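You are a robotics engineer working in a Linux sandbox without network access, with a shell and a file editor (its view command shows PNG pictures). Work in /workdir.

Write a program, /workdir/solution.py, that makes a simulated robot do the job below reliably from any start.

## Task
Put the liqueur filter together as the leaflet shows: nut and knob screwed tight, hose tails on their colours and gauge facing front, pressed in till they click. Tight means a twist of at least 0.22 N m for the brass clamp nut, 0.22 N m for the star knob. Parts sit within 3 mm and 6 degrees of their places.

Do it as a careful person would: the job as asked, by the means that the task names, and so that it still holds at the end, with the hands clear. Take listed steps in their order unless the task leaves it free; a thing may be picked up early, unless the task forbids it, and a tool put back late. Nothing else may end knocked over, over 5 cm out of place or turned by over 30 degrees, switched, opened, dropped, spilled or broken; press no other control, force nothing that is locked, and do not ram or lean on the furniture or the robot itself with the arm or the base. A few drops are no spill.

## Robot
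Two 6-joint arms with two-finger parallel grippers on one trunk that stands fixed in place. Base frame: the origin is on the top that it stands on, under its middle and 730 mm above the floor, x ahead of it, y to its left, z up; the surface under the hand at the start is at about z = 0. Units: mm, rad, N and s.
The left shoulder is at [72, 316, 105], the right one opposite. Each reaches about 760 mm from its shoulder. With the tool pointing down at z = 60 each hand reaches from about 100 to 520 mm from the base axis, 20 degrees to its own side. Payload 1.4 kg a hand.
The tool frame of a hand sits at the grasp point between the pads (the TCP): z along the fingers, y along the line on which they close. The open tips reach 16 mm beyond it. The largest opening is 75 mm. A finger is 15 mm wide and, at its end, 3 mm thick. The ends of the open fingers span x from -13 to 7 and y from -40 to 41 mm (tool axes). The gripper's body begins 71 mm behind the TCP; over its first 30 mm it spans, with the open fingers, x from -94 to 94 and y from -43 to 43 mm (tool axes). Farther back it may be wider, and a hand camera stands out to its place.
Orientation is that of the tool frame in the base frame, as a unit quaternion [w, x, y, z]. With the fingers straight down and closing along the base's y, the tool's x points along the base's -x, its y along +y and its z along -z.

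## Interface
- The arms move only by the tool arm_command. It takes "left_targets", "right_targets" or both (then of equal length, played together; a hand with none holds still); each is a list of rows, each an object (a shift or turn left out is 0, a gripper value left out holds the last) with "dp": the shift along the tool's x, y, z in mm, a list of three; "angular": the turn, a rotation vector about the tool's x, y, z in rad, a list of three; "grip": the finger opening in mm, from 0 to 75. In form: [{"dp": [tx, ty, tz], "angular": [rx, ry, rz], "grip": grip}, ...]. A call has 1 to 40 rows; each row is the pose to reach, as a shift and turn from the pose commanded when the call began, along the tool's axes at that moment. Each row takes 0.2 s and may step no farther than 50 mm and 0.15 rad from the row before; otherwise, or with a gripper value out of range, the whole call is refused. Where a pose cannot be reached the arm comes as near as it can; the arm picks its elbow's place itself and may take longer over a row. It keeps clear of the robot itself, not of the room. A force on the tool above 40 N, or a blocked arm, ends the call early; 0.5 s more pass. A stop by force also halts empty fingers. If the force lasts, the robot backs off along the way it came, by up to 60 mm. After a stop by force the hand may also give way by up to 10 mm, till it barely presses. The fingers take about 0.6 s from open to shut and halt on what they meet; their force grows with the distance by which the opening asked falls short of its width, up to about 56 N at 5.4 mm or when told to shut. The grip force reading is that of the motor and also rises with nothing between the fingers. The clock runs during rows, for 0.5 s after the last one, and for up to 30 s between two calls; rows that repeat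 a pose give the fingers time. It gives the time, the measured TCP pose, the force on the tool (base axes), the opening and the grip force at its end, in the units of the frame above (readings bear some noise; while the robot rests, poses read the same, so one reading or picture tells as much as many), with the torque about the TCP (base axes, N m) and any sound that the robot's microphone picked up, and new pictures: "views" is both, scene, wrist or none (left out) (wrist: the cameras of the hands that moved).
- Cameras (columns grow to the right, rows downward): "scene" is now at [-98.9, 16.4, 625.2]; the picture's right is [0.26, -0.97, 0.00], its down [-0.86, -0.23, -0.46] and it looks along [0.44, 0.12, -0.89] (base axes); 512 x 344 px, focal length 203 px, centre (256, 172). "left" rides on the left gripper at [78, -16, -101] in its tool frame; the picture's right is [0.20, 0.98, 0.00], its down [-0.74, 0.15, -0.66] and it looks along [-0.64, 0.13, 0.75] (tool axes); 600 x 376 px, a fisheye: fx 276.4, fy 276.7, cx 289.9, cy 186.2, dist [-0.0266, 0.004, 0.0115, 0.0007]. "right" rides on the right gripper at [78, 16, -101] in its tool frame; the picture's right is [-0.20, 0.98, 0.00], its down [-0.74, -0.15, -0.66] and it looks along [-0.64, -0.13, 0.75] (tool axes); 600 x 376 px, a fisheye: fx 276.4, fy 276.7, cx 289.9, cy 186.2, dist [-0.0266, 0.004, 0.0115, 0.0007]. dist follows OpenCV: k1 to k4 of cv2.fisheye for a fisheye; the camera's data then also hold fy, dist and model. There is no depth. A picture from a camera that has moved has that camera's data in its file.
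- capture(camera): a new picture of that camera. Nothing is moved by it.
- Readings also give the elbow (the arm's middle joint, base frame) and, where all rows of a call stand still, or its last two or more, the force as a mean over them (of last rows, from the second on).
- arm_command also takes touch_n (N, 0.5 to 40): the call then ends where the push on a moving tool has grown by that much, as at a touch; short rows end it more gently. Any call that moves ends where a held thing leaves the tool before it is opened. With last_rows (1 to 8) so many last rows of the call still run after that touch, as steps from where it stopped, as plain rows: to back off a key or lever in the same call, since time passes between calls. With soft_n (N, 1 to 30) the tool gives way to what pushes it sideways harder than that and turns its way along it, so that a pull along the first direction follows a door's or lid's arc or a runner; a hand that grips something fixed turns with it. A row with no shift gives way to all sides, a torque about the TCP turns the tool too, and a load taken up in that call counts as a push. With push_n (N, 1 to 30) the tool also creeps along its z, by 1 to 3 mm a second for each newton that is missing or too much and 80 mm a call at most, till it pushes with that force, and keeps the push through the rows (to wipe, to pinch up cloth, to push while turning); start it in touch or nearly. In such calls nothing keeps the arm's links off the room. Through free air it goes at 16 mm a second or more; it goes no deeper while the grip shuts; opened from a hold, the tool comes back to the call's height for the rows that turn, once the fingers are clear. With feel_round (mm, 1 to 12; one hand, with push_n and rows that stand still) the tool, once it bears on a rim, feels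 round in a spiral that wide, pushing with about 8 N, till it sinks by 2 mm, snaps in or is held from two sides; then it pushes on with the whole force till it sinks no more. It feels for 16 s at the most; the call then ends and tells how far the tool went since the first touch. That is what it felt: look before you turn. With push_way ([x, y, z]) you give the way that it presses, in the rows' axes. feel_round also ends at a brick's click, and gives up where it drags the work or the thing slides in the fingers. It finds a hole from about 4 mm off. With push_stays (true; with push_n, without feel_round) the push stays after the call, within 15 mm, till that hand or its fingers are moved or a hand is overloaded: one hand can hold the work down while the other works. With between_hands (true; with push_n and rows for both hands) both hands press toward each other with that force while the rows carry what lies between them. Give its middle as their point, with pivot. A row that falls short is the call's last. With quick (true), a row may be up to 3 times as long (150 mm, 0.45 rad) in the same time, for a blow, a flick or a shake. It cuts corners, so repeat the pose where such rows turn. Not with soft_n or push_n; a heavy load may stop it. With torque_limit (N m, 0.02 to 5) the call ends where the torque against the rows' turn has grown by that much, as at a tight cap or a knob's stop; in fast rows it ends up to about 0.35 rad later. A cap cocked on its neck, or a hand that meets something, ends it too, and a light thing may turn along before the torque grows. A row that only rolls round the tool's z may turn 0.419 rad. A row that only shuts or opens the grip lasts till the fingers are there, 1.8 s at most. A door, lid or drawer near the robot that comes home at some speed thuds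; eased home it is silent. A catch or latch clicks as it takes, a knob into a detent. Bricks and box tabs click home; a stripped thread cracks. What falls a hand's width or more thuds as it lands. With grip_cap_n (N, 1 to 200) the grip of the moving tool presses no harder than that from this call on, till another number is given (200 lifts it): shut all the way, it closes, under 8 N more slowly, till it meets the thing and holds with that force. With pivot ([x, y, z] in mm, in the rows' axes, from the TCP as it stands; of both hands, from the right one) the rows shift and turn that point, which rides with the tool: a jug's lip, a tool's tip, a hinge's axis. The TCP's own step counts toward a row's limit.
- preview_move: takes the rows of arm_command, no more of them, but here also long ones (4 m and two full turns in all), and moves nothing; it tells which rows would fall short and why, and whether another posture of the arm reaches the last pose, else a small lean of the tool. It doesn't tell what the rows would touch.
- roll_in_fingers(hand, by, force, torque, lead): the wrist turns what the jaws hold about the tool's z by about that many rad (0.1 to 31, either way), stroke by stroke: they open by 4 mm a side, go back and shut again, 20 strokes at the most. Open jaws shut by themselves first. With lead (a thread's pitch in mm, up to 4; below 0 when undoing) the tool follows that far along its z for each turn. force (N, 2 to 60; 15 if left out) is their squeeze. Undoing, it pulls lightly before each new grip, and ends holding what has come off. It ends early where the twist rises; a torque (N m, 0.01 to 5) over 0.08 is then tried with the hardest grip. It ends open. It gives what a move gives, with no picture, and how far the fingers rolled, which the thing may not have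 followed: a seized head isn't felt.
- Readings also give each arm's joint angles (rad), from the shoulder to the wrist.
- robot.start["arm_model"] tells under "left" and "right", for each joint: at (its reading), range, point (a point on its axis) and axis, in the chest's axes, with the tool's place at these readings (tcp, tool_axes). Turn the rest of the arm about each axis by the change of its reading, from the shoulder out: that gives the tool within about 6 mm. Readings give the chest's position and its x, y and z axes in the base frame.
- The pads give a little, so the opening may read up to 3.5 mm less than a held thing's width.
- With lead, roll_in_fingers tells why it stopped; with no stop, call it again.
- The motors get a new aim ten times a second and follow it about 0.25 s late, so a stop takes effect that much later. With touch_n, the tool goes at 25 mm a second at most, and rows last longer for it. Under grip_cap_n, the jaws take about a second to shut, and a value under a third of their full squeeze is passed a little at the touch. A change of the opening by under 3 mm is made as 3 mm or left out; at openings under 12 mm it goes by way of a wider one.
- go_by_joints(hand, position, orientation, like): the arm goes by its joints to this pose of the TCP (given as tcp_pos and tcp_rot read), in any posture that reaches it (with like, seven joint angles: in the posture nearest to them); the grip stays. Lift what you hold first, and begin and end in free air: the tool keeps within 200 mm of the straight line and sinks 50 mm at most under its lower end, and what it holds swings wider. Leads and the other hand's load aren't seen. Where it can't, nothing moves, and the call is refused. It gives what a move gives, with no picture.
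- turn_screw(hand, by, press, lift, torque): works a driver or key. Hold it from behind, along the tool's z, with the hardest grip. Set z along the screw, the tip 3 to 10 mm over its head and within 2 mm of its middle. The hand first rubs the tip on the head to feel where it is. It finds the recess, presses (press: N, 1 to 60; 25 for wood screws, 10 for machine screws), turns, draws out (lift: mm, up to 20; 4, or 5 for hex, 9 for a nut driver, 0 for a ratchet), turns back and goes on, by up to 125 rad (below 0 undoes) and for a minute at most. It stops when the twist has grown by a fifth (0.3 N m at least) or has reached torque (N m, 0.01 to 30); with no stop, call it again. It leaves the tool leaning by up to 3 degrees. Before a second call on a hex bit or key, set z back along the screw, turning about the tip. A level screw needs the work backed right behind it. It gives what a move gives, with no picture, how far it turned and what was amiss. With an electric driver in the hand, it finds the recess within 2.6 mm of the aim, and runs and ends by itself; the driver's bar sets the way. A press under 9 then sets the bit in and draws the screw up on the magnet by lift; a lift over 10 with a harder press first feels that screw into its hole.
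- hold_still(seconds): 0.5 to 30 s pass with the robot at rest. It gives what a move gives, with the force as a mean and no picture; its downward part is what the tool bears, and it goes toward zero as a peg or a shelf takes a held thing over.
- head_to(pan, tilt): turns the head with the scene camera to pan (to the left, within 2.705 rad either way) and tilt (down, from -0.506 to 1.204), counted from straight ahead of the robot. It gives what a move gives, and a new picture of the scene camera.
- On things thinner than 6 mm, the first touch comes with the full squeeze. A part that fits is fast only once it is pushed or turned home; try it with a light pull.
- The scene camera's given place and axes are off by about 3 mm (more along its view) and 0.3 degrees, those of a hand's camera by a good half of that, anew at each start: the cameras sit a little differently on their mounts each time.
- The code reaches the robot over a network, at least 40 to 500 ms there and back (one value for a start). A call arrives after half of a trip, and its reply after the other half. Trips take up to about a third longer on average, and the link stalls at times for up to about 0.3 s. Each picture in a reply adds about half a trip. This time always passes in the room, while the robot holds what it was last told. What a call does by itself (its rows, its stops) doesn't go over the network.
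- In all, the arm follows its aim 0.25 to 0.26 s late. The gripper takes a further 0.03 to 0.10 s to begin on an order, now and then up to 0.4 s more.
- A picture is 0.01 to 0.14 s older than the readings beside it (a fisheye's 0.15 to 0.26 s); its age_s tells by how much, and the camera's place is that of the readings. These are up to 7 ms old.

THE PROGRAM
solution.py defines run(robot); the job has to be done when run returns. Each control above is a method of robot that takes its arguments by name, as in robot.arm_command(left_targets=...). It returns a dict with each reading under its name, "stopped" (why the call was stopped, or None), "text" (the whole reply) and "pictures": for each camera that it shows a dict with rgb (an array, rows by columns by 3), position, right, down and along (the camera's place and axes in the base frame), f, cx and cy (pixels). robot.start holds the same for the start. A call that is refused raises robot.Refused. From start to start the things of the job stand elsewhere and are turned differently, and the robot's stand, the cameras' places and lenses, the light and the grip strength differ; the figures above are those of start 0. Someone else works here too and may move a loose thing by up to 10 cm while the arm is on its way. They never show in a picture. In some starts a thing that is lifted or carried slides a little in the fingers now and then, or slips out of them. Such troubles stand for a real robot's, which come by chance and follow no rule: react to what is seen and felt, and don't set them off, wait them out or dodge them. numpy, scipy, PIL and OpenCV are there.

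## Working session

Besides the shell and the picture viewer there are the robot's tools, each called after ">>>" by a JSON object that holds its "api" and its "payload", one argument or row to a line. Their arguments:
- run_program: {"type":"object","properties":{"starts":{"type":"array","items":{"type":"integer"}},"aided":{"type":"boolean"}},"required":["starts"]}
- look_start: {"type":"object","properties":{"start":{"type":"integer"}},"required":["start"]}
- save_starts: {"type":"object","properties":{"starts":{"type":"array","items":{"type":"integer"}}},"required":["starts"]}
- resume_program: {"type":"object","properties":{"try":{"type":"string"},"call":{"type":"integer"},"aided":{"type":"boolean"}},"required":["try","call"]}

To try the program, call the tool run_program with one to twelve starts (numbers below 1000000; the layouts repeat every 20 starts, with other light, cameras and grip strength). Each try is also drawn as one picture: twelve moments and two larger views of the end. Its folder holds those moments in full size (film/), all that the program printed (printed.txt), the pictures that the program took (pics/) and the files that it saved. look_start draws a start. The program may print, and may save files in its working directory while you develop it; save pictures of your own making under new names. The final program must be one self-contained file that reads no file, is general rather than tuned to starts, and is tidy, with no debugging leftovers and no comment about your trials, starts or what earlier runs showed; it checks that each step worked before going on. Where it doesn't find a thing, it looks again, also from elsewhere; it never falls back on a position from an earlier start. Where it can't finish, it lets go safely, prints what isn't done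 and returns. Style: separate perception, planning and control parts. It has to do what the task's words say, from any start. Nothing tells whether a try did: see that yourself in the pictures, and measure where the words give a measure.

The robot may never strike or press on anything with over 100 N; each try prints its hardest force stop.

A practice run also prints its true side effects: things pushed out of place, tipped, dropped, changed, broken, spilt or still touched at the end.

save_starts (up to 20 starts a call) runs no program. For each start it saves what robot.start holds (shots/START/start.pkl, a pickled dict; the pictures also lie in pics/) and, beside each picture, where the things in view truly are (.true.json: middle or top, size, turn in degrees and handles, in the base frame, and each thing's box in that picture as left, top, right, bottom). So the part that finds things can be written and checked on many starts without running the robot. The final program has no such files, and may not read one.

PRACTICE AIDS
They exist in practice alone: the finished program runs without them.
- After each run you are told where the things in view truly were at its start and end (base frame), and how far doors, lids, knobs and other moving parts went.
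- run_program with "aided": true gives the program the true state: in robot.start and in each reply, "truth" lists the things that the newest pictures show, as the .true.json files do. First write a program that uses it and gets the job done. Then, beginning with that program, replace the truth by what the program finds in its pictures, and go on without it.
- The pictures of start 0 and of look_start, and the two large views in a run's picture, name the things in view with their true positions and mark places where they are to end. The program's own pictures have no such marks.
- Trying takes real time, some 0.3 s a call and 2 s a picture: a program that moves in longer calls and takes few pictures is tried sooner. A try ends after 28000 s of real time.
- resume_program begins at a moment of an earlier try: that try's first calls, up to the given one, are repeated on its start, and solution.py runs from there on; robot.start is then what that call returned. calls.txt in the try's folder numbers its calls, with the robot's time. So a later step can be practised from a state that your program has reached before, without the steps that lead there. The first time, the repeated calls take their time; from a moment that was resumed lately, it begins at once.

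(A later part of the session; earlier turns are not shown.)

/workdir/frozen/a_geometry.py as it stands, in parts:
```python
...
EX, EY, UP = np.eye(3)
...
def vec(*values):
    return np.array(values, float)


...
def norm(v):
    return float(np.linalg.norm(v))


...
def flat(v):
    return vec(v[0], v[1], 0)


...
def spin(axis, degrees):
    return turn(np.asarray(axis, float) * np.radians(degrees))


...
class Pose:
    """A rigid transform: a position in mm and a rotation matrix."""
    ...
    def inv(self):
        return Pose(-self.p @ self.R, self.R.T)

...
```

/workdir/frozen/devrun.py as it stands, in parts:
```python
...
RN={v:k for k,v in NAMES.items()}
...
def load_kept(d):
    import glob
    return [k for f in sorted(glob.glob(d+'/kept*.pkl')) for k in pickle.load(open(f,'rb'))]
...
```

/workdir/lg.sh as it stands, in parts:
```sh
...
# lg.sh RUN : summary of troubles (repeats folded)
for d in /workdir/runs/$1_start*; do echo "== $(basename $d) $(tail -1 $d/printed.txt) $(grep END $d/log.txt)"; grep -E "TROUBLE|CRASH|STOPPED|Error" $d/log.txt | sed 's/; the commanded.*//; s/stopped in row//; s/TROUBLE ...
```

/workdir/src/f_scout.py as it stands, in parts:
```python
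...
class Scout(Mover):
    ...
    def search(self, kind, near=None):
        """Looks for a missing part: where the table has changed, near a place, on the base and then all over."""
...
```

>>> {"api": "run_program", "payload": {
  "starts": [300,307,309,312,308,318],
  "aided": true
}}

```text
start 300: the program ran to its end; ended at 365 s after 112 calls; force stops 0; side effects: none; picture: runs/049_start300/film.png
truly, at the start (base frame, mm): filter base middle [303.0, 155.0, 81.0], turned -98.0 degrees; drain disc middle [362.0, 519.0, 13.0], turned 88.0 degrees; filter pad middle [287.0, 522.0, 18.0], turned 88.0 degrees; drain disc middle [358.0, 430.0, 13.0], turned 88.0 degrees; filter pad middle [284.0, 432.0, 18.0], turned 88.0 degrees; drain disc middle [355.0, 340.0, 13.0], turned 88.0 degrees; filter pad middle [280.0, 343.0, 18.0], turned 88.0 degrees; drain disc middle [56.0, 467.0, 5.0], turned -107.0 degrees; bowl seal middle [322.0, -73.0, 19.0], turned 94.0 degrees; filter bowl middle [395.0, -250.0, 60.0], turned -129.0 degrees; brass clamp nut middle [209.0, 435.0, 15.0], turned 88.0 degrees; star knob middle [205.0, 345.0, 21.0], turned 88.0 degrees; blue hose tail middle [207.0, -73.0, 33.0], turned -86.0 degrees; yellow hose tail middle [211.0, -143.0, 33.0], turned -86.0 degrees; pressure gauge middle [216.0, -212.0, 44.0], turned -86.0 degrees; disc board middle [284.0, 432.0, 11.0], turned -92.0 degrees
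truly, at the end (base frame, mm): filter base middle [303.0, 155.0, 81.0], turned -98.0 degrees; drain disc middle [362.0, 519.0, 13.0], turned 88.0 degrees; filter pad middle [287.0, 522.0, 18.0], turned 88.0 degrees; drain disc middle [358.0, 430.0, 13.0], turned 88.0 degrees; filter pad middle [284.0, 432.0, 18.0], turned 88.0 degrees; drain disc middle [355.0, 340.0, 13.0], turned 88.0 degrees; filter pad middle [280.0, 343.0, 18.0], turned 88.0 degrees; drain disc middle [56.0, 467.0, 5.0], turned -107.0 degrees; bowl seal middle [323.0, -73.0, 19.0], turned 94.0 degrees; filter bowl middle [396.0, -250.0, 60.0], turned -129.0 degrees; brass clamp nut middle [209.0, 435.0, 15.0], turned 88.0 degrees; star knob middle [205.0, 345.0, 21.0], turned 88.0 degrees; blue hose tail middle [289.0, 238.0, 53.0], turned -65.0 degrees; yellow hose tail middle [269.0, 78.0, 53.0], turned 132.0 degrees; pressure gauge middle [341.0, 231.0, 64.0], turned -98.0 degrees; disc board middle [284.0, 432.0, 11.0], turned -92.0 degrees
done cpu 95

start 307: the program ran to its end; ended at 816 s after 238 calls; force stops 1, the hardest at 40 N; side effects: none; picture: runs/049_start307/film.png
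truly, at the start (base frame, mm): filter base middle [354.0, -78.0, 81.0], turned -91.0 degrees; drain disc middle [404.0, 320.0, 13.0], turned 87.0 degrees; filter pad middle [326.0, 279.0, 18.0], turned 90.0 degrees; drain disc middle [401.0, 189.0, 13.0], turned 90.0 degrees; filter pad middle [326.0, 189.0, 18.0], turned 90.0 degrees; drain disc middle [401.0, 99.0, 13.0], turned 90.0 degrees; filter pad middle [326.0, 99.0, 18.0], turned 90.0 degrees; drain disc middle [83.0, 155.0, 5.0], turned 173.0 degrees; bowl seal middle [385.0, -334.0, 19.0], turned 85.0 degrees; filter bowl middle [462.0, -463.0, 60.0], turned -1.0 degrees; brass clamp nut middle [256.0, 161.0, 15.0], turned -136.0 degrees; star knob middle [251.0, 99.0, 21.0], turned 90.0 degrees; blue hose tail middle [261.0, -241.0, 12.0], turned 127.0 degrees; yellow hose tail middle [264.0, -386.0, 33.0], turned -95.0 degrees; pressure gauge middle [204.0, -430.0, 20.0], turned -5.0 degrees; bowl board middle [349.0, -393.0, 10.0], turned -95.0 degrees
truly, at the end (base frame, mm): filter base middle [291.0, -95.0, 81.0], turned -98.0 degrees; drain disc middle [404.0, 320.0, 13.0], turned 87.0 degrees; filter pad middle [326.0, 279.0, 18.0], turned 90.0 degrees; drain disc middle [401.0, 189.0, 13.0], turned 90.0 degrees; filter pad middle [326.0, 189.0, 18.0], turned 90.0 degrees; drain disc middle [401.0, 99.0, 13.0], turned 90.0 degrees; filter pad middle [326.0, 99.0, 18.0], turned 90.0 degrees; drain disc middle [83.0, 155.0, 5.0], turned 173.0 degrees; bowl seal middle [385.0, -334.0, 19.0], turned 85.0 degrees; filter bowl middle [462.0, -463.0, 60.0], turned -1.0 degrees; brass clamp nut middle [256.0, 161.0, 15.0], turned -136.0 degrees; star knob middle [251.0, 99.0, 21.0], turned 90.0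 degrees; blue hose tail middle [278.0, -13.0, 53.0], turned -160.0 degrees; yellow hose tail middle [256.0, -171.0, 53.0], turned -59.0 degrees; pressure gauge middle [330.0, -20.0, 64.0], turned -98.0 degrees; bowl board middle [349.0, -393.0, 10.0], turned -95.0 degrees
done cpu 252

start 309: the program ran to its end; ended at 347 s after 115 calls; force stops 0; side effects: none; picture: runs/049_start309/film.png
truly, at the start (base frame, mm): filter base middle [351.0, -2.0, 81.0], turned -88.0 degrees; drain disc middle [412.0, 420.0, 13.0], turned -80.0 degrees; filter pad middle [313.0, 381.0, 18.0], turned 90.0 degrees; drain disc middle [406.0, 334.0, 13.0], turned 68.0 degrees; filter pad middle [313.0, 291.0, 18.0], turned 90.0 degrees; drain disc middle [389.0, 201.0, 13.0], turned 90.0 degrees; filter pad middle [314.0, 201.0, 18.0], turned 90.0 degrees; drain disc middle [112.0, 418.0, 5.0], turned -10.0 degrees; bowl seal middle [383.0, -219.0, 19.0], turned 90.0 degrees; filter bowl middle [454.0, -325.0, 60.0], turned 15.0 degrees; brass clamp nut middle [223.0, 269.0, 15.0], turned 76.0 degrees; star knob middle [239.0, 201.0, 21.0], turned 90.0 degrees; blue hose tail middle [268.0, -211.0, 33.0], turned -90.0 degrees; yellow hose tail middle [239.0, -297.0, 20.0], turned 92.0 degrees; pressure gauge middle [268.0, -351.0, 44.0], turned -90.0 degrees; bowl board middle [353.0, -281.0, 10.0], turned -90.0 degrees
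truly, at the end (base frame, mm): filter base middle [152.0, -11.0, 81.0], turned -90.0 degrees; drain disc middle [412.0, 420.0, 13.0], turned -80.0 degrees; filter pad middle [313.0, 381.0, 18.0], turned 90.0 degrees; drain disc middle [406.0, 334.0, 13.0], turned 68.0 degrees; filter pad middle [313.0, 291.0, 18.0], turned 90.0 degrees; drain disc middle [389.0, 201.0, 13.0], turned 90.0 degrees; filter pad middle [314.0, 201.0, 18.0], turned 90.0 degrees; drain disc middle [112.0, 418.0, 5.0], turned -10.0 degrees; bowl seal middle [383.0, -219.0, 19.0], turned 90.0 degrees; filter bowl middle [454.0, -325.0, 60.0], turned 15.0 degrees; brass clamp nut middle [223.0, 269.0, 15.0], turned 76.0 degrees; star knob middle [239.0, 201.0, 21.0], turned 90.0 degrees; blue hose tail middle [129.0, 69.0, 53.0], turned 14.0 degrees; yellow hose tail middle [127.0, -92.0, 53.0], turned -33.0 degrees; pressure gauge middle [180.0, 69.0, 64.0], turned -91.0 degrees; bowl board middle [353.0, -281.0, 10.0], turned -90.0 degrees
done cpu 89

start 312: the program ran to its end; ended at 377 s after 114 calls; force stops 0; side effects: none; picture: runs/049_start312/film.png
truly, at the start (base frame, mm): filter base middle [291.0, 104.0, 81.0], turned -77.0 degrees; drain disc middle [346.0, 524.0, 12.0], turned 87.0 degrees; filter pad middle [269.0, 472.0, 18.0], turned 91.0 degrees; drain disc middle [345.0, 383.0, 13.0], turned 91.0 degrees; filter pad middle [270.0, 382.0, 18.0], turned 91.0 degrees; drain disc middle [346.0, 293.0, 13.0], turned 91.0 degrees; filter pad middle [271.0, 292.0, 18.0], turned 91.0 degrees; drain disc middle [170.0, 509.0, 13.0], turned -26.0 degrees; bowl seal middle [343.0, -126.0, 19.0], turned 91.0 degrees; filter bowl middle [419.0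, -291.0, 60.0], turned -116.0 degrees; brass clamp nut middle [195.0, 382.0, 15.0], turned 91.0 degrees; star knob middle [190.0, 277.0, 21.0], turned 20.0 degrees; blue hose tail middle [228.0, -120.0, 33.0], turned -89.0 degrees; yellow hose tail middle [229.0, -190.0, 33.0], turned -89.0 degrees; pressure gauge middle [230.0, -260.0, 44.0], turned -89.0 degrees; bowl board middle [314.0, -189.0, 10.0], turned -89.0 degrees
truly, at the end (base frame, mm): filter base middle [291.0, 104.0, 81.0], turned -77.0 degrees; drain disc middle [346.0, 524.0, 12.0], turned 87.0 degrees; filter pad middle [269.0, 472.0, 18.0], turned 91.0 degrees; drain disc middle [345.0, 383.0, 13.0], turned 91.0 degrees; filter pad middle [270.0, 382.0, 18.0], turned 91.0 degrees; drain disc middle [346.0, 293.0, 13.0], turned 91.0 degrees; filter pad middle [271.0, 292.0, 18.0], turned 91.0 degrees; drain disc middle [170.0, 509.0, 13.0], turned -26.0 degrees; bowl seal middle [343.0, -126.0, 19.0], turned 91.0 degrees; filter bowl middle [420.0, -291.0, 60.0], turned -116.0 degrees; brass clamp nut middle [195.0, 382.0, 15.0], turned 91.0 degrees; star knob middle [190.0, 277.0, 21.0], turned 20.0 degrees; blue hose tail middle [249.0, 177.0, 54.0], turned 29.0 degrees; yellow hose tail middle [285.0, 21.0, 53.0], turned 133.0 degrees; pressure gauge middle [301.0, 188.0, 64.0], turned -77.0 degrees; disc board middle [270.0, 382.0, 11.0], turned -89.0 degrees
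done cpu 94

start 308: the program ran to its end; ended at 533 s after 166 calls; force stops 0; side effects: none; picture: runs/049_start308/film.png
truly, at the start (base frame, mm): filter base middle [340.0, -209.0, 81.0], turned 3.0 degrees; drain disc middle [405.0, 234.0, 13.0], turned -83.0 degrees; filter pad middle [322.0, 201.0, 18.0], turned 89.0 degrees; drain disc middle [403.0, 113.0, 13.0], turned -66.0 degrees; filter pad middle [319.0, 111.0, 18.0], turned 89.0 degrees; drain disc middle [392.0, 19.0, 13.0], turned 89.0 degrees; filter pad middle [317.0, 21.0, 18.0], turned 89.0 degrees; drain disc middle [86.0, 149.0, 5.0], turned 27.0 degrees; bowl seal middle [368.0, -418.0, 19.0], turned 89.0 degrees; filter bowl middle [437.0, -527.0, 60.0], turned -176.0 degrees; brass clamp nut middle [244.0, 112.0, 15.0], turned 89.0 degrees; star knob middle [224.0, 8.0, 21.0], turned -33.0 degrees; blue hose tail middle [250.0, -345.0, 13.0], turned 19.0 degrees; yellow hose tail middle [252.0, -479.0, 33.0], turned -91.0 degrees; pressure gauge middle [251.0, -549.0, 44.0], turned -91.0 degrees; bowl board middle [337.0, -480.0, 10.0], turned -91.0 degrees
truly, at the end (base frame, mm): filter base middle [294.0, -142.0, 81.0], turned 2.0 degrees; drain disc middle [405.0, 234.0, 13.0], turned -83.0 degrees; filter pad middle [322.0, 201.0, 18.0], turned 89.0 degrees; drain disc middle [403.0, 113.0, 13.0], turned -66.0 degrees; filter pad middle [319.0, 111.0, 18.0], turned 89.0 degrees; drain disc middle [392.0, 19.0, 13.0], turned 89.0 degrees; filter pad middle [317.0, 21.0, 18.0], turned 89.0 degrees; drain disc middle [86.0, 149.0, 5.0], turned 27.0 degrees; bowl seal middle [370.0, -417.0, 19.0], turned 89.0 degrees; filter bowl middle [437.0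, -527.0, 60.0], turned -176.0 degrees; brass clamp nut middle [244.0, 112.0, 15.0], turned 89.0 degrees; star knob middle [224.0, 8.0, 21.0], turned -33.0 degrees; blue hose tail middle [215.0, -169.0, 53.0], turned -104.0 degrees; yellow hose tail middle [374.0, -163.0, 53.0], turned 0.0 degrees; pressure gauge middle [213.0, -117.0, 64.0], turned 2.0 degrees; bowl board middle [337.0, -480.0, 10.0], turned -91.0 degrees
done cpu 109

start 318: the program ran to its end; ended at 927 s after 279 calls; force stops 0; side effects: none; picture: runs/049_start318/film.png
truly, at the start (base frame, mm): filter base middle [348.0, -39.0, 81.0], turned -90.0 degrees; drain disc middle [409.0, 326.0, 13.0], turned 90.0 degrees; filter pad middle [334.0, 326.0, 18.0], turned 90.0 degrees; drain disc middle [409.0, 236.0, 13.0], turned 90.0 degrees; filter pad middle [334.0, 236.0, 18.0], turned 90.0 degrees; drain disc middle [406.0, 138.0, 13.0], turned -90.0 degrees; filter pad middle [335.0, 146.0, 18.0], turned 90.0 degrees; drain disc middle [174.0, 232.0, 5.0], turned -113.0 degrees; bowl seal middle [383.0, -269.0, 19.0], turned 90.0 degrees; filter bowl middle [456.0, -431.0, 60.0], turned 19.0 degrees; brass clamp nut middle [259.0, 235.0, 15.0], turned 90.0 degrees; star knob middle [260.0, 145.0, 21.0], turned 90.0 degrees; blue hose tail middle [280.0, -194.0, 13.0], turned 14.0 degrees; yellow hose tail middle [268.0, -331.0, 33.0], turned -90.0 degrees; pressure gauge middle [268.0, -401.0, 44.0], turned -90.0 degrees; bowl board middle [353.0, -331.0, 10.0], turned -90.0 degrees
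truly, at the end (base frame, mm): filter base middle [348.0, -39.0, 81.0], turned -90.0 degrees; drain disc middle [409.0, 326.0, 13.0], turned 90.0 degrees; filter pad middle [334.0, 326.0, 18.0], turned 90.0 degrees; drain disc middle [409.0, 236.0, 13.0], turned 90.0 degrees; filter pad middle [334.0, 236.0, 18.0], turned 90.0 degrees; drain disc middle [406.0, 138.0, 13.0], turned -90.0 degrees; filter pad middle [335.0, 146.0, 18.0], turned 90.0 degrees; drain disc middle [174.0, 232.0, 5.0], turned -113.0 degrees; bowl seal middle [383.0, -268.0, 19.0], turned 90.0 degrees; filter bowl middle [456.0, -431.0, 60.0], turned 19.0 degrees; brass clamp nut middle [259.0, 235.0, 15.0], turned 90.0 degrees; star knob middle [260.0, 145.0, 21.0], turned 90.0 degrees; blue hose tail middle [325.0, 41.0, 53.0], turned 90.0 degrees; yellow hose tail middle [324.0, -119.0, 53.0], turned -45.0 degrees; pressure gauge middle [377.0, 41.0, 64.0], turned -90.0 degrees; bowl board middle [353.0, -331.0, 10.0], turned -90.0 degrees
done cpu 103
```

```bash
cd /workdir; cat lg.sh; for s in 307 318 308; do echo == $s; grep -E "STEP|TROUBLE|plan|STOPPED|spot" runs/049_start$s/log.txt | sed 's/(\([0-9.]*\))/\1/g' | cut -c1-150; done; grep -c TROUBLE runs/049*/log.txt
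```

```text
#!/bin/bash
# lg.sh RUN : summary of troubles (repeats folded)
for d in /workdir/runs/$1_start*; do echo "== $(basename $d) $(tail -1 $d/printed.txt) $(grep END $d/log.txt)"; grep -E "TROUBLE|CRASH|STOPPED|Error" $d/log.txt | sed 's/; the commanded.*//; s/stopped in row//; s/TROUBLE //' | uniq -c -f1 | sed 's/^ *1  */ /; s/^ *\([0-9]\)  */ x\1 /' | cut -c1-${2:-130} | head -${3:-14}; done
== 307
    6 STEP 0 find the parts t=6.3
  164 STEP 1 draw the base near t=163.9
  164 spot [354.8 -79.6   0. ] -91.35 [ 20. -40.   0.] 6.28
  189 STOPPED stopped in row 7 (left hand): the force on the tool passed its limit at 40 N (the readings are from after the stop); the commanded pose 
  199 spot [358.9 -79.    0. ] -91.58 [-20. -10.   0.] 11.83
  226 spot [340.5 -88.7   0. ] -94.17 [-50.   0.   0.] 10.76
  260 spot [292.4 -90.4   0. ] -97.64 [-30.   0.   0.] 0.95
  264 STEP 15 press in the gauge t=263.6
  264 plan gauge [ 204.9 -433.5   14.2] right 10.34 (-90, 0, 0, 0, 0.0, 0.0, 34.0) 40 table
  333 plan gauge [ 432.9 -178.9   13.4] right 6.14 (42, 180, 0, 0, 0.0, 0.0, 34.0) 40 stand
  346 TROUBLE press in the gauge something has moved the gauge
  361 plan gauge [ 436.3 -177.8    9.6] right 6.63 (62, 180, 0, 0, 0.0, 0.0, 34.0) 40 stand
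  425 plan gauge [278.3 -10.4  69.3] left 2.13 (20, 90, -15, 0, 0.0, 0.0, 34.0) 64 direct
  451 STOPPED stopped in row 6 (left hand): the held thing left the tool; the commanded pose is now the measured one
  452 TROUBLE press in the gauge the gauge did not come up with the hand
  491 plan gauge [283.2  -8.6  57.2] left 2.13 (20, 90, -15, 0, 0.0, 0.0, 34.0) 64 direct
  578 STEP 16 press in the blue tail t=578.2
  578 plan blue tail [ 260.7 -240.9    8.4] right 14.02 (90, 0, 0, -90, 0.0, 0.0, 12.3) 57.60 table
  629 plan blue tail [ 437.3 -102.7    8.2] right 7.33 (-48, 0, 0, 0, 0.0, 0.0, 9.5) 44 stand
  679 plan blue tail [ 255.4 -170.6   57.6] right 3.01 (-10, 0, 0, 0, 0.0, 0.0, 9.5) 44 direct
  746 STEP 17 press in the yellow tail t=745.7
  746 plan yellow tail [ 265.4 -386.9   28.8] right 3.51 (0, 0, 0, 0, 0.0, 0.0, 9.5) 44 direct
== 318
    7 STEP 0 find the parts t=6.6
  180 STEP 1 draw the base near t=179.9
  180 spot [349.9 -40.7   0. ] -89.95 [0. 0. 0.] 0.00
  187 STEP 15 press in the gauge t=187.2
  187 plan gauge [ 271.5 -404.9   38.7] right 4.85 (10, 90, -8, 0, 0.0, 0.0, 34.0) 64 stand
  246 plan gauge [325.4  39.6  68.3] left 1.93 (0, 90, -15, 0, 0.0, 0.0, 34.0) 64 direct
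  317 STEP 16 press in the blue tail t=317.4
  317 plan blue tail [ 277.4 -195.9   15.8] right 8.89 (62, 0, 0, 0, 0.0, 0.0, 9.5) 44 stand
  522 TROUBLE press in the blue tail the blue tail did not enter its port
  686 TROUBLE press in the blue tail the blue tail did not enter its port
  719 plan blue tail [123.1 -84.3  10.8] right 8.63 (62, 0, 0, 0, 0.0, 0.0, 9.5) 44 stand
  785 plan blue tail [ 325.8 -121.8   55.2] right 3.33 (0, 0, 0, 0, 0.0, 0.0, 9.5) 44 direct
  857 STEP 17 press in the yellow tail t=857.1
  857 plan yellow tail [ 266.5 -333.2   34.1] right 2.82 (0, 0, 0, 0, 0.0, 0.0, 9.5) 44 direct
== 308
    7 STEP 0 find the parts t=6.7
   92 STEP 1 draw the base near t=92.3
   92 spot [ 340.3 -210.7    0. ] 3.41 [-50.  70.   0.] 2.59
  164 spot [ 295.3 -139.     0. ] 2.18 [0. 0. 0.] 0.00
  167 STEP 15 press in the gauge t=167.0
  167 plan gauge [ 255.2 -556.9   38.6] right 1.44 (0, 90, -8, 0, 0.0, 0.0, 34.0) 64 direct
  221 STEP 16 press in the blue tail t=221.0
  221 plan blue tail [ 248.5 -346.3   13.5] right 7.67 (59, 0, 0, 0, 0.0, 0.0, 28.0) 28 direct
  249 TROUBLE press in the blue tail the fingers missed the blue tail
  263 plan blue tail [ 249.4 -347.2   11.7] right 10.18 (59, 0, 0, 0, 0.0, 0.0, 28.0) 28 direct
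  285 TROUBLE press in the blue tail the fingers missed the blue tail
  311 plan blue tail [ 249.9 -346.8   11.9] right 10.32 (90, 0, 0, 0, 0.0, 0.0, 9.5) 44 table
  359 plan blue tail [ 339.4 -279.6    7.5] right 8.17 (59, 0, 0, 0, 0.0, 0.0, 28.0) 28 direct
  379 TROUBLE press in the blue tail the fingers missed the blue tail
  394 plan blue tail [ 339.  -279.8    8.3] right 10.51 (59, 0, 0, 0, 0.0, 0.0, 28.0) 28 direct
  461 STEP 17 press in the yellow tail t=461.2
  461 plan yellow tail [ 255.8 -484.9   25.9] right 3.56 (0, 0, 0, 0, 0.0, 0.0, 9.5) 44 direct
runs/049_start300/log.txt:0
runs/049_start307/log.txt:2
runs/049_start308/log.txt:3
runs/049_start309/log.txt:0
runs/049_start312/log.txt:0
runs/049_start318/log.txt:2
```

```bash
cd /workdir; awk '$1>=317 && $1<=420' runs/049_start318/log.txt | cut -c1-130 | head -50; echo; awk '$1>=221 && $1<=425' runs/049_start308/log.txt | grep -E " see | at |width|load" | cut -c1-110 | head -24
```

```text
  317    TRUE let go gauge [ 0.  1. 64.] tilt 0 yaw 0 [29.0, 100.0]
  317 base 0.95 0.21 177 [ 0.1  0.6  1.3 -0.1  0.3 -0. ] #54
  317 seated 0.77 0.86 1.00 [ 1.2 -0.3 -2.3 -0.3  0.5  0.3] #55
  317 STEP 16 press in the blue tail t=317.4
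  317 plan blue tail [ 277.4 -195.9   15.8] right 8.89 (62, 0, 0, 0, (0.0), (0.0), (9.5)) 44 stand
  330 see blue tail 0.74 0.58 1.00 [ 3.5  2.1 -3.2 -5.9 -1.3  0. ] #56
  336 see blue tail 0.79 0.62 1.00 [-0.3  1.  -3.5  1.5  0.1 -1. ] #57
  341 at [ 0.6  2.1  2.9  0.8  0.3 -0.2]
  343 width 22.80 28.30
  345 load 0.69 0.77 [-2.  -1.5  1.4  1.  -1.9 -1.2] #58
  354 load 0.72 0.77 [ 0.6  1.4 -0.9 -1.2 -2.   1.9] #59
  354 base 0.74 0.56 437 [ 3.9  2.5  0.8  0.2 -0.2 -0.4] #60
  359 load 0.64 0.79 [ 0.4  0.1 -0.7 -0.3 -0.   0.5] #61
  359 base 0.63 0.63 492 [-3.2  0.1 -0.1  0.  -0.3  0.1] #62
  359 off [ 1.6 -1.1 -0.8  0.5  0.5  0.1]
  363 load 0.61 0.79 [-0.1 -0.1  0.2  0.1  0.1 -0.1] #63
  363 base 0.61 0.62 482 [-0.1  0.2  0.2  0.1 -0.1 -0.1] #64
  363 off [ 0.4 -0.8 -0.9 -0.5  0.1 -0.2]
  367 load 0.70 0.78 [-0.  -0.   0.1  0.   0.  -0.1] #65
  367 base 0.61 0.62 485 [ 0.3 -0.2 -0.   0.2 -0.2 -0. ] #66
  367 off [-1.1 -0.1 -0.1 -0.1  0.3  0.1]
  371 load 0.59 0.79 [ 0.2  0.1 -0.4 -0.2 -0.1  0.3] #67
  371 base 0.62 0.62 486 [-0.5 -0.2  0.4  0.2 -0.2  0. ] #68
  371 off [ 0.4 -0.5 -0.1  0.4 -0.1 -0.1]
  371    TRUE lined blue tail [ 3. -5. 69.] tilt 6 yaw -117 [43.0, 94.0]
  378 entered 11.33
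  383 pushed 12.84
  385 load 0.62 0.79 [-0.8 -0.1  0.8  0.1 -0.  -0.1] #69
  385 base 0.64 0.61 478 [-0.6  1.4  0.1  0.  -0.2  0.2] #70
  389 load 0.66 0.80 [ 1.3  0.3 -1.7  0.3  0.  -0.5] #71
  389 base 0.62 0.61 477 [-0.1 -0.3  0.1  0.1 -0.3 -0.1] #72
  389 off [-1.4  1.   2.4 -0.7 -0.4  0.1]
  393 load 0.64 0.79 [-0.8 -0.2  1.1 -0.2 -0.2  0.3] #73
  393 base 0.62 0.61 481 [-0.1  0.4  0.2  0.2 -0.3  0. ] #74
  393 off [ 0.8  0.6 -1.3  0.5  0.2  0.1]
  398 load 0.70 0.79 [ 0.1  0.   0.   0.1  0.1 -0.2] #75
  398 base 0.60 0.62 484 [ 1.3 -1.5  0.3  0.1 -0.2 -0.2] #76
  398 off [-1.3  1.1 -0.4 -0.2 -0.1  0.2]
  402 load 0.68 0.79 [-0.1 -0.1  0.1 -0.2 -0.   0.3] #77
  402 base 0.63 0.61 481 [-0.5  0.3  0.2  0.1 -0.3  0. ] #78
  402 off [ 0.2 -1.5 -1.5  0.2  0.4  0. ]
  402    TRUE lined blue tail [ 3. -3. 67.] tilt 7 yaw -117 [41.0, 93.0]
  408 entered 10.36
  412 pushed 11.35
  414 load 0.64 0.79 [-0.1  0.1 -0.1 -0.  -0.1  0. ] #79
  414 base 0.64 0.61 480 [-1.   1.4  0.   0.1 -0.2  0.2] #80
  419 load 0.70 0.79 [-0.1 -0.   0.3  0.   0.1 -0.1] #81
  419 base 0.60 0.62 483 [ 0.6 -1.   0.4  0.1 -0.2 -0.1] #82
  419 off [-1.6  2.2  0.6 -0.2 -0.   0.2]

  236 see blue tail 0.77 0.64 1.00 [0.7 1.6 0.2 0.3 0.3 2. ] #31
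  241 see blue tail 0.78 0.63 1.00 [ 0.8  0.   1.  -0.8 -0.  -0.1] #32
  246 at [ 3.2 -3.9  5.  -1.5 -1.1  0.3]
  246 width 27.60 0.10
  272 see blue tail 0.75 0.64 1.00 [-0.3  2.8  1.8  0.7  0.3  2.6] #35
  277 see blue tail 0.79 0.66 1.00 [ 0.9 -0.7  0.5 -1.4  0.   0.1] #36
  281 at [ 1.3 -5.7  6.1 -1.7 -0.7 -0.1]
  281 width 27.60 0.00
  328 see blue tail 0.75 0.57 1.00 [ 1.3 -0.3 -1.8  1.2 -0.   0.3] #43
  333 see blue tail 0.81 0.68 1.00 [ 0.6 -1.   0.8 -1.8  0.  -0.6] #44
  338 at [ 0.9 -0.3  2.3  0.1 -0.5  0. ]
  340 width 22.30 30.50
  342 load 0.61 0.81 [ 0.7 -0.3  0.2  0.  -0.6 -0.1] #45
  346 load 0.65 0.82 [-0.1 -0.2  0.1  0.  -0.2 -0.5] #46
  359 see blue tail 0.76 0.58 1.00 [-1.1  0.7 -1.7  0.   0.  -1.5] #47
  366 see blue tail 0.80 0.64 1.00 [-2.   2.1  1.9  0.2  0.   1.5] #48
  371 see blue tail 0.79 0.58 1.00 [ 0.7 -0.4 -0.  -0.1 -0.   0.6] #49
  376 at [-2.3 -6.2  4.4 -1.7  0.6 -0. ]
  376 width 28.60 0.70
  404 see blue tail 0.79 0.63 1.00 [-1.9  2.9  0.2 -0.7 -0.1 -0.1] #52
  409 see blue tail 0.76 0.57 1.00 [ 1.5 -1.6  2.4 -2.1 -0.4  0.3] #53
  413 at [-0.2 -0.1  0.8 -0.1 -0.  -0.1]
  415 width 10.30 30.20
  417 load 0.69 0.74 [-0.4 -0.8  2.8  0.4  1.3 -0.7] #54
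```

```bash
cd /workdir && python3 show.py 049s318:57,58,67+049s308:32,36,49 3 400; grep -E " (24[1-6]|37[1-6]|41[0-3])\.[0-9] " runs/049_start308/trace.txt | cut -c1-170; sed -n '/    def line(/,/    def squeeze/p' src/e_control.py
```

```text
19 64.5 arm_ r n7  -> p[ 244.8 -175.   201.8] w74.9 g0 F[ 0.4 -1.5 -1.8] T[0.0, 0.0, -0.02]  
67 236.0 arm_ r n30  -> p[ 242.2 -384.9   80. ] w27.6 g0 F[0.7 1.1 0.9] T[0.0, 0.0, 0.05]  
68 240.9 arm_ r n19  -> p[ 245.5 -370.6   47.5] w27.6 g0 F[ 0.5 -0.7  0.5] T[0.0, -0.01, 0.02]  
69 245.6 arm_ r n19  -> p[ 249.3 -363.7   30.6] w27.6 g0 F[-0.6 -0.3  5.1] T[-0.65, 0.01, -0.02]  
70 246.6 arm_ r n1  -> p[ 249.3 -363.7   30.6] w27.6 g0 F[-0.5  0.2  6. ] T[-0.71, -0.03, -0.01]  
80 271.8 arm_ r n13  -> p[ 242.6 -386.5   77.7] w27.6 g0 F[0.6 0.3 1.4] T[-0.01, 0.1, 0.01]  
84 284.6 arm_ r n7  -> p[ 246.4 -381.6   73.1] w27.6 g0 F[ 0.9  0.8 -0.9] T[0.01, -0.06, -0.07]  
97 328.4 arm_ r n12  -> p[ 246.3 -333.1   83.6] w43.9 g0 F[ 1.9  0.1 -0.4] T[0.04, 0.04, 0.06]  
98 333.3 arm_ r n19  -> p[ 246.8 -338.7   43.6] w43.9 g0 F[0.4 0.1 0.2] T[0.02, 0.01, 0.03]  
111 376.1 arm_ r n21  -> p[ 336.4 -302.8   20.4] w28.6 g1 F[ 0.  -1.2  6.3] T[-0.57, 0.0, -0.02]  
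124 413.3 arm_ r n19  -> p[ 338.6 -297.1   19.5] w26.9 g0 F[-0.1 -0.1  1.4] T[-0.23, 0.03, 0.03]  
150 491.6 arm_ r n16  -> p[ 371.1 -161.5   95.5] w23.0 g60 F[-2.8 -1.4 -1.4] T[-0.01, -0.02, -0.04]  
151 495.9 arm_ r n17  -> p[ 374.7 -166.3   73.5] w23.0 g59 F[-0.1 -1.4 -0.6] T[-0.02, -0.01, -0.04]  
152 499.9 arm_ r n15  -> p[ 376.7 -165.9   77.4] w23.0 g58 F[-1.2 -1.5 -0.3] T[0.0, 0.0, -0.02]  
153 503.9 arm_ r n15  -> p[ 375.5 -164.    75.4] w23.0 g58 F[-1.  -1.3 -1.4] T[0.02, -0.02, 0.02]  
154 510.3 arm_ r n27  -> p[ 375.8 -164.2   66.4] w23.0 g59 F[1.4 0.  2. ] T[-0.01, -0.02, 0.01]  
155 512.6 arm_ r n8  -> p[ 375.7 -163.6   62.8] w23.0 g59 F[-0.6 -0.1  6.1] T[0.0, -0.03, 0.01]  
156 514.6 arm_ r n6  -> p[ 376.3 -164.4   63.5] w23.0 g58 F[-0.9 -0.1  1.7] T[-0.03, -0.02, 0.01]  
157 516.7 arm_ r n7  -> p[ 375.6 -163.7   62.7] w23.0 g59 F[2.7 1.8 9.3] T[0.03, 0.0, 0.06]  
158 519.0 arm_ r n7  -> p[ 375.5 -163.4   61.2] w23.0 g58 F[ 0.2  0.7 13.6] T[0.0, -0.01, -0.08]  
159 520.9 arm_ r n6  -> p[ 376.2 -164.5   56.6] w23.0 g58 F[ 0.4  0.7 17.8] T[0.03, 0.15, 0.0]  {'heard': 'snap'}
160 523.3 arm_ r n8  -> p[ 376.4 -164.7   58.1] w23.0 g58 F[1.3 1.3 4.4] T[-0.01, 0.09, 0.01]  
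161 524.5 arm_ r n1  -> p[ 376.4 -164.7   58.1] w37.0 g0 F[0.5 0.7 2. ] T[0.01, 0.02, 0.01]  
    def line(self, goal, pace=15.0, **options):
        """Moves the tool straight to a pose."""
        path = straight(self, self.pose, goal)
        if path is None:
            raise Trouble("a straight move is out of reach")
        return self.follow(path, pace, **options)

    def settle(self, goal, tolerance=1.0, tries=2, pace=8.0, **options):
        """Moves straight to a pose in free air and learns how far the arm sags there."""
        for _ in range(tries):
            reply = self.line(goal, pace, dither=True, **options)
            if reply["short"]:
                break
            self.sag = np.clip(self.sag + 0.85 * (self.chain.solve(goal) - self.q), -0.05, 0.05)
            if norm(self.pose(UP * 20) - goal(UP * 20)) <= tolerance:
                break
        return reply

    def stir(self, pose, radius, sink, **options):
        """Moves the tool level through a pose's middle, in ever new directions, while it slowly sinks to it."""
        ends = [spin(UP, 49 * (i // 2)) @ EX * radius * (-1) ** ((i + 1) // 2) + UP * sink * (1 - i / 35) for i in range(36)]
        path = [self.chain.solve(pose.shifted(end)) for end in ends + [0 * UP]]
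        return self.follow([q for q in path if q is not None], 0.8 * radius, rest=1, **options)

    def stay(self, rows=1, **options):
        return self.send([self.aim] * rows, **options)

    def view(self, reply=None):
        """The hand camera's picture from a reply, or a new one, with the camera at its true place."""
        reply = reply or self.link.call("capture", camera=self.hand)
        picture = reply["pictures"][self.hand]
        return self.view_at(picture, self.true_joints(camera_pose(picture) @ self.given_mount.inv) - self.offset, self.width)

    def view_at(self, picture, angles, width=75):
        tool = self.chain.pose(angles + self.offset)
        return View(picture, tool @ self.mount, [(hand_shape(self.hand, round(width)), tool)], tool, self, angles)

    def squeeze(self, force):
```

View /workdir/v/a.png

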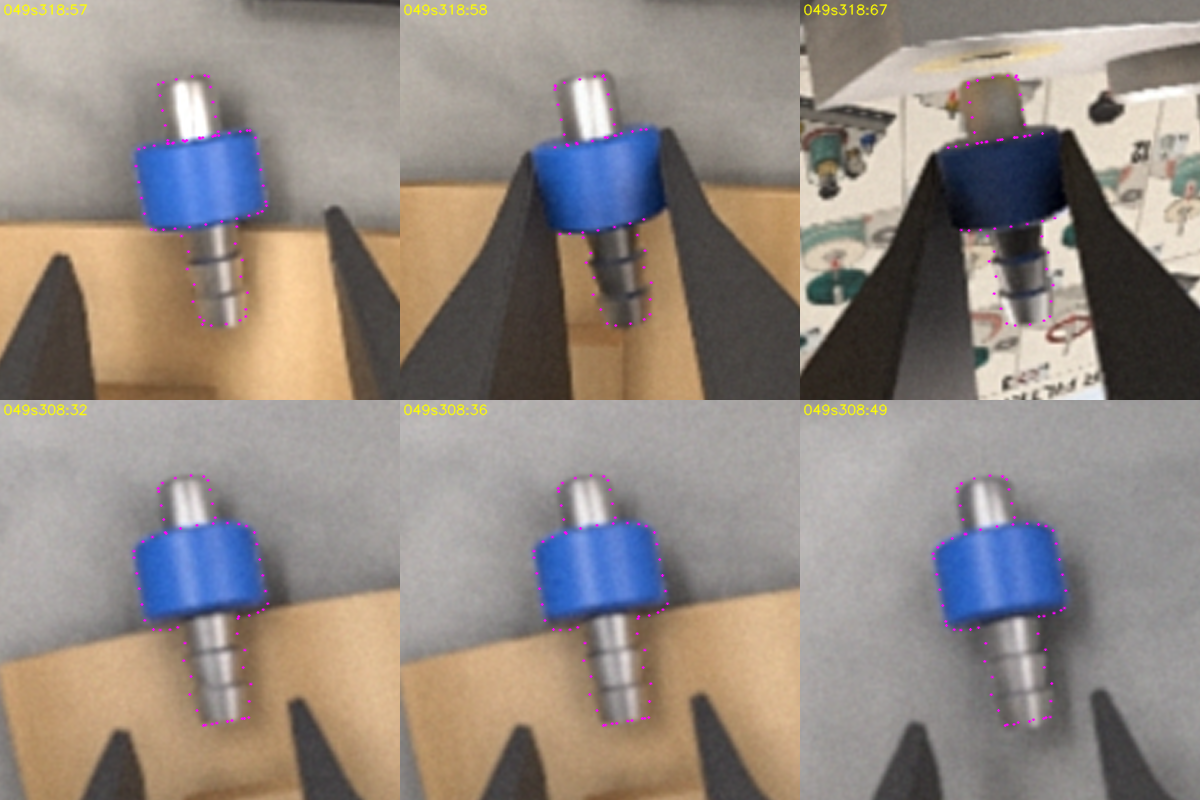

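```bash
cd /workdir && sed -n '/    def tube/,/    def prism/p' src/a_geometry.py; cat > t65.py <<'E'
import sys,glob,re
from devrun import *
S=[]
for d in sorted(glob.glob('runs/04[6789]_*')):
    L=open(d+'/log.txt').read().split('\n'); KK=load_kept(d); n=0
    for i,l in enumerate(L):
        m=re.search(r'#(\d+)',l)
        if not m: continue
        K=KK[int(m[1])]; it=K[5]['items']
        if not it or 'tail' not in str(it[0][0]): continue
        kind=[k for k in KINDS if k.name==it[0][0]][0]; T=[x for x in K[5]['truth'] or [] if x['name']==RN[kind]]; B=[x for x in K[5]['truth'] or [] if x['name']=='filter base']
        if not T: continue
        tag=l.split()[1]; c=vec(*T[0]['centre']); base=None
        j=i-1 if tag=='seated' else i+1 if tag=='load' else None
        if j is not None:
            mb=re.search(r' base ([\d.]+) ([\d.]+) .*#(\d+)',L[j])
            if not mb or not B or float(mb[1])<.6 or float(mb[2])<.12: continue
            if tag=='load':
                n+=1
                if 'TRUE' not in L[i+3] : continue
            base=KK[int(mb[3])][5]['items'][0][1]; c=base(Pose(flat(B[0]['centre']),spin(UP,B[0]['yaw'])).inv(c))
        S.append((d[5:],int(m[1]),tag,kind.name,K,c,T[0].get('tilt')))
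pickle.dump(S,open('tails.pkl','wb')); print(len(S))
for tag in('see','seated','load'):
    r=[]
    for d,i,t,k,K,c,tilt in S:
        if t!=tag: continue
        eye=K[3][0]; m=K[5]['items'][0][1](UP*12.3)
        r.append(100*((m[2]-eye[2])/(c[2]-eye[2])-1) if tag=='see' else 100*(norm(m-eye)/norm(c-eye)-1))
    print(tag,len(r),np.percentile(r,[10,25,50,75,90]))
E
python3 t65.py
```

```text
    def tube(self, radius, low, high, bore=0.0, top_radius=None, at=Pose(), rings=True, colour=None):
        top_radius = radius if top_radius is None else top_radius
        hull = np.vstack([circle(radius, low, 28), circle(top_radius, high, 28)])
        hole = at(np.vstack([circle(bore, low - 1, 20), circle(bore, high + 1, 20)])) if bore else None
        self.solids.append(Solid(at(hull), hole, colour))
        self.cones.append((at, radius, low, top_radius, high))
        if rings:
            self.ring(radius, low, at).ring(top_radius, high, at)
            if bore:
                self.ring(bore, low, at).ring(bore, high, at)
        return self

    def drum(self, radius, low, high, chamfer, at=Pose(), colour=None):
        """A cylinder with chamfered rims."""
        rims = [(radius - chamfer, low, (-90, -45)), (radius, low + chamfer, (-45, 0)),
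                (radius, high - chamfer, (0, 45)), (radius - chamfer, high, (45, 90))]
        self.solids.append(Solid(at(np.vstack([circle(r, z, 24) for r, z, _ in rims])), None, colour))
        self.cones.append((at, radius, low + chamfer, radius, high - chamfer))
        for r, z, slopes in rims:
            self.ring(r, z, at, slopes=slopes)
        return self

    def prism(self, outline, low, high, step=None, colour=None):
227
see 141 [-2.4 -0.7  0.4  1.7  2.7]
seated 36 [-1.   0.1  0.6  0.8  1.1]
load 50 [-6.1  0.1  0.8  1.8  4. ]
```

```bash
cd /workdir && for f in runs/04[6789]*/log.txt; do awk '$2=="plan"{ if(s) print p,s; s=""; match($0,/\([-0-9]+,/); p=$3" "substr($0,RSTART+1,RLENGTH-2)" "$NF} $2=="TRUE" && $3=="lined" && ($4=="blue"||$4=="yellow"||$4=="gauge"){match($0,/\[[^]]*\]/); t=substr($0,RSTART,RLENGTH); gsub(/[. ]+/," ",t); match($0,/tilt [0-9]+/); t=t substr($0,RSTART+5,RLENGTH-5)} $2=="entered"{s=s" "t" e"int($3)} $2=="pushed"{s=s" p"int($3)} END{if(s) print p,s}' $f; done > /tmp/ports.txt; wc -l < /tmp/ports.txt; grep -c " p[0-9]" /tmp/ports.txt; grep " p[0-9]" /tmp/ports.txt | cut -c1-230; sed -n '/    def follow/,/    def line/p;/    def carry/,/    def haul/p' src/e_control.py
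```

```text
74
46
gauge -10 stand  [ 2 5 5 3 77 ]2 e9 p9 [ 4 3 3 1 77 ]2 e10 p10 [-1 6 4 7 78 ]1 e10 p10 [ 0 4 4 5 78 ]2 e9 p10 [ 4 4 4 1 78 ]2 e10 p10 [-1 7 3 7 79 ]0 e9 p10 [ 3 2 2 2 80 ]1 e9 p10 [ 4 3 3 1 77 ]2 e9 p10 [ 1 4 4 4 77 ]2 e10 p10 [ 1
blue -48 stand  [-1 -0 7 69 ]0 e9 p6
blue 35 direct  [-0 1 -1 8 67 ]1 e9 p6
yellow 62 stand  [ 2 4 3 68 ]6 e10 p10 [ 0 6 1 5 70 ]6 e5
gauge 10 stand  [-3 6 -2 6 82 ]12 e9 p9 [-2 8 -0 5 82 ]12 e9 p9 [-5 5 -2 9 84 ]12 e9 p9 [-3 6 -2 6 83 ]12 e8 p9 [-2 0 6 83 ]12 e7 p8 [-5 4 -3 9 83 ]12 e9 p9 [-3 6 -2 6 83 ]12 e8 p9 [-3 0 5 84 ]12 e8 p8 [-4 4 -3 7 85 ]12 e9 p9 [-4 
gauge -10 direct  [-2 1 -2 4 83 ]0 e9 p9 [ 1 4 -1 4 83 ]0 e3
blue -48 stand  [ 2 1 -2 2 65 ]3 e16 p16 [ 8 1 0 1 65 ]7 e21 p23 [ 1 8 -3 2 64 ]5 e16 p17 [-0 1 0 6 57 ]2 e16 p17 [ 0 8 0 3 56 ]2 e16 p17 [-0 1 0 6 56 ]3 e16 p17
blue -52 stand  [-0 1 -0 8 70 ]1 e7 p5
blue 0 direct  [ 1 2 70 ]2 e6 p4
yellow 62 stand  [ 3 9 2 69 ]9 e10 p11 [ 2 2 0 5 68 ]6 e7 p7
yellow 0 direct  [ 0 7 2 2 69 ]1 e8 p5
blue -52 stand  [-0 3 0 6 68 ]1 e9 p7
blue -10 direct  [ 0 4 2 8 70 ]2 e6 p4
yellow 0 direct  [-1 9 -0 7 71 ]1 e7 p4
blue 0 direct  [ 0 2 1 6 70 ]2 e6 p4
yellow 0 direct  [-0 2 1 67 ]2 e8 p5
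blue 59 direct  [-0 5 -0 7 68 ]3 e7 p6
yellow 0 direct  [-1 4 2 7 71 ]2 e7 p4
blue 59 stand  [-2 5 -1 7 69 ]6 e8 p7
blue 28 direct  [-0 5 -1 8 68 ]1 e8 p6
yellow -10 direct  [-0 1 0 8 68 ]2 e9 p4
gauge 20 stand  [ 4 5 4 6 83 ]10 e8 p8 [ 3 5 4 4 83 ]11 e9 p9 [ 7 5 5 81 ]11 e9 p9 [ 5 5 4 7 85 ]11 e9 p9 [ 3 1 0 3 82 ]11 e8 p9 [ 8 2 7 1 83 ]11 e9 p9 [-1 -6 3 83 ]10 e9 p9 [-1 3 -4 3 83 ]10 e9 p9 [-0 9 -7 3 82 ]11 e9 p10 [-3 1 -
blue -52 stand  [-2 9 -0 1 68 ]0 e8 p5
blue 0 direct  [-0 3 3 1 70 ]2 e7 p4 [-1 6 0 4 72 ]2 e7 p4
blue 0 direct  [ 0 2 1 7 70 ]1 e7 p4
yellow 28 direct  [ 1 2 1 1 68 ]2 e8 p6
blue 0 direct  [ 0 3 0 70 ]2 e8 p5
yellow -10 direct  [ 0 2 -1 1 70 ]0 e7 p5
blue 0 direct  [ 0 7 1 2 71 ]1 e7 p4
yellow 55 direct  [-1 1 -0 3 70 ]2 e8 p6
blue 0 direct  [ 1 6 2 4 70 ]1 e8 p5
yellow 0 direct  [ 0 6 -0 4 70 ]1 e7 p5
blue 28 direct  [-1 1 -2 5 70 ]1 e7 p5
yellow 0 direct  [-0 9 -0 2 70 ]1 e8 p6
blue -10 direct  [ 0 5 0 7 72 ]1 e8 p5
yellow 0 direct  [ 0 1 -0 1 69 ]1 e8 p5
blue 59 direct  [-0 9 -0 2 68 ]1 e8 p6
yellow 0 direct  [-1 8 0 3 70 ]2 e7 p4
blue 0 direct  [ 0 2 71 ]1 e8 p6
yellow 59 direct  [ 2 1 70 ]1 e8 p6
blue 20 direct  [-0 6 -0 5 68 ]0 e8 p6
yellow 0 direct  [-0 7 -1 5 68 ]2 e8 p5
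blue 62 stand  [ 3 -5 69 ]6 e11 p12 [ 3 -3 67 ]7 e10 p11 [ 3 -6 68 ]7 e12 p12 [ 2 -6 69 ]7 e12 p12 [ 1 -2 68 ]8 e7 p8 [ 4 -9 69 ]7 e12 p12 [ 1 -8 67 ]7 e12 p13 [ 0 -6 69 ]7 e10 p11 [ 1 -10 67 ]7 e12 p12 [ 1 -7 68 ]7 e12 p12 [-1 -3
blue 62 stand  [ 5 0 68 ]6 e8 p7
blue 0 direct  [ 1 2 73 ]1 e7 p4
yellow 0 direct  [-1 -1 69 ]1 e8 p5
    def follow(self, path, pace=35.0, rest=0, push=(0, 0, 0), dither=False, **options):
        """Follows joint waypoints at a pace in mm per row.

        Each joint is led by what it gives under the force with which the tool is to push at the
        end, and by its friction. A dither that fades at the end frees the joints of friction instead.
        """
        path = np.array([self.q, *path])
        poses = [self.chain.pose(q) for q in path]
        steps = np.array([b.minus(a) for a, b in zip(poses, poses[1:])])
        lengths = np.maximum(np.linalg.norm(steps[:, :3], axis=1), np.linalg.norm(steps[:, 3:], axis=1) * 280)
        along, growth = np.r_[0, np.cumsum(lengths + 1e-6)], vec(*push) - self.push
        rows = int(max(along[-1] / pace, norm(growth) / 3)) + 1
        shares = np.r_[0.35, np.arange(1, rows), rows - 0.35, rows] / rows if rows > 1 else np.ones(1)
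        swings = np.zeros(len(shares))
        if dither:
            swings = np.repeat([0.75] * (rows // 2) + list(self.FADE) + [0], 2)[:-1]
            swings *= (-1) ** (np.arange(len(swings))[::-1] + 1 >> 1)
            shares = np.minimum(np.arange(1, len(swings) + 1) / rows, 1)
        aims, last, rocking = [], path[0], self.rocking(path[-1])
        for share, swung in zip(shares, swings):
            q = vec(*[np.interp(share * along[-1], along, angles) for angles in path.T])
            self.way = np.where(np.abs(q - last) > 6e-4, np.sign(q - last), self.way) * (not dither)
            wanted = q - self.offset + (self.FRICTION + self.BACKLASH) * self.way + self.sag + rocking * swung
            wanted += self.give(q, self.push + growth * share)
            aims.append(self.model.pose(np.clip(wanted, self.chain.low + 0.004, self.chain.high - 0.004)))
            last = q
        self.push = vec(*push)
        return self.send(aims + aims[-1:] * rest, **options)

    def line(self, goal, pace=15.0, **options):
    def carry(self, pose, pace, **options):
        """Takes the load straight to a pose."""
        reply = self.line(pose @ self.load.pose.inv, pace, **options)
        if reply["short"]:
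            raise Trouble(f"the hand with the {self.load.kind.name} was stopped")
        return reply

    def gives_to_pull(self, force):
        """Whether the load follows a light pull upward. The first pull only takes up the slack."""
        self.follow([self.q], push=UP * force)
        height = self.pose.p[2]
        self.follow([self.q], push=UP * force)
        rise = self.pose.p[2] - height
        note("rise", rise)
        self.relax()
        return rise > 2

    def relax(self):
        """Takes back any push and stays where the tool is."""
        return self.follow([self.q])

    def haul(self, goal):
```

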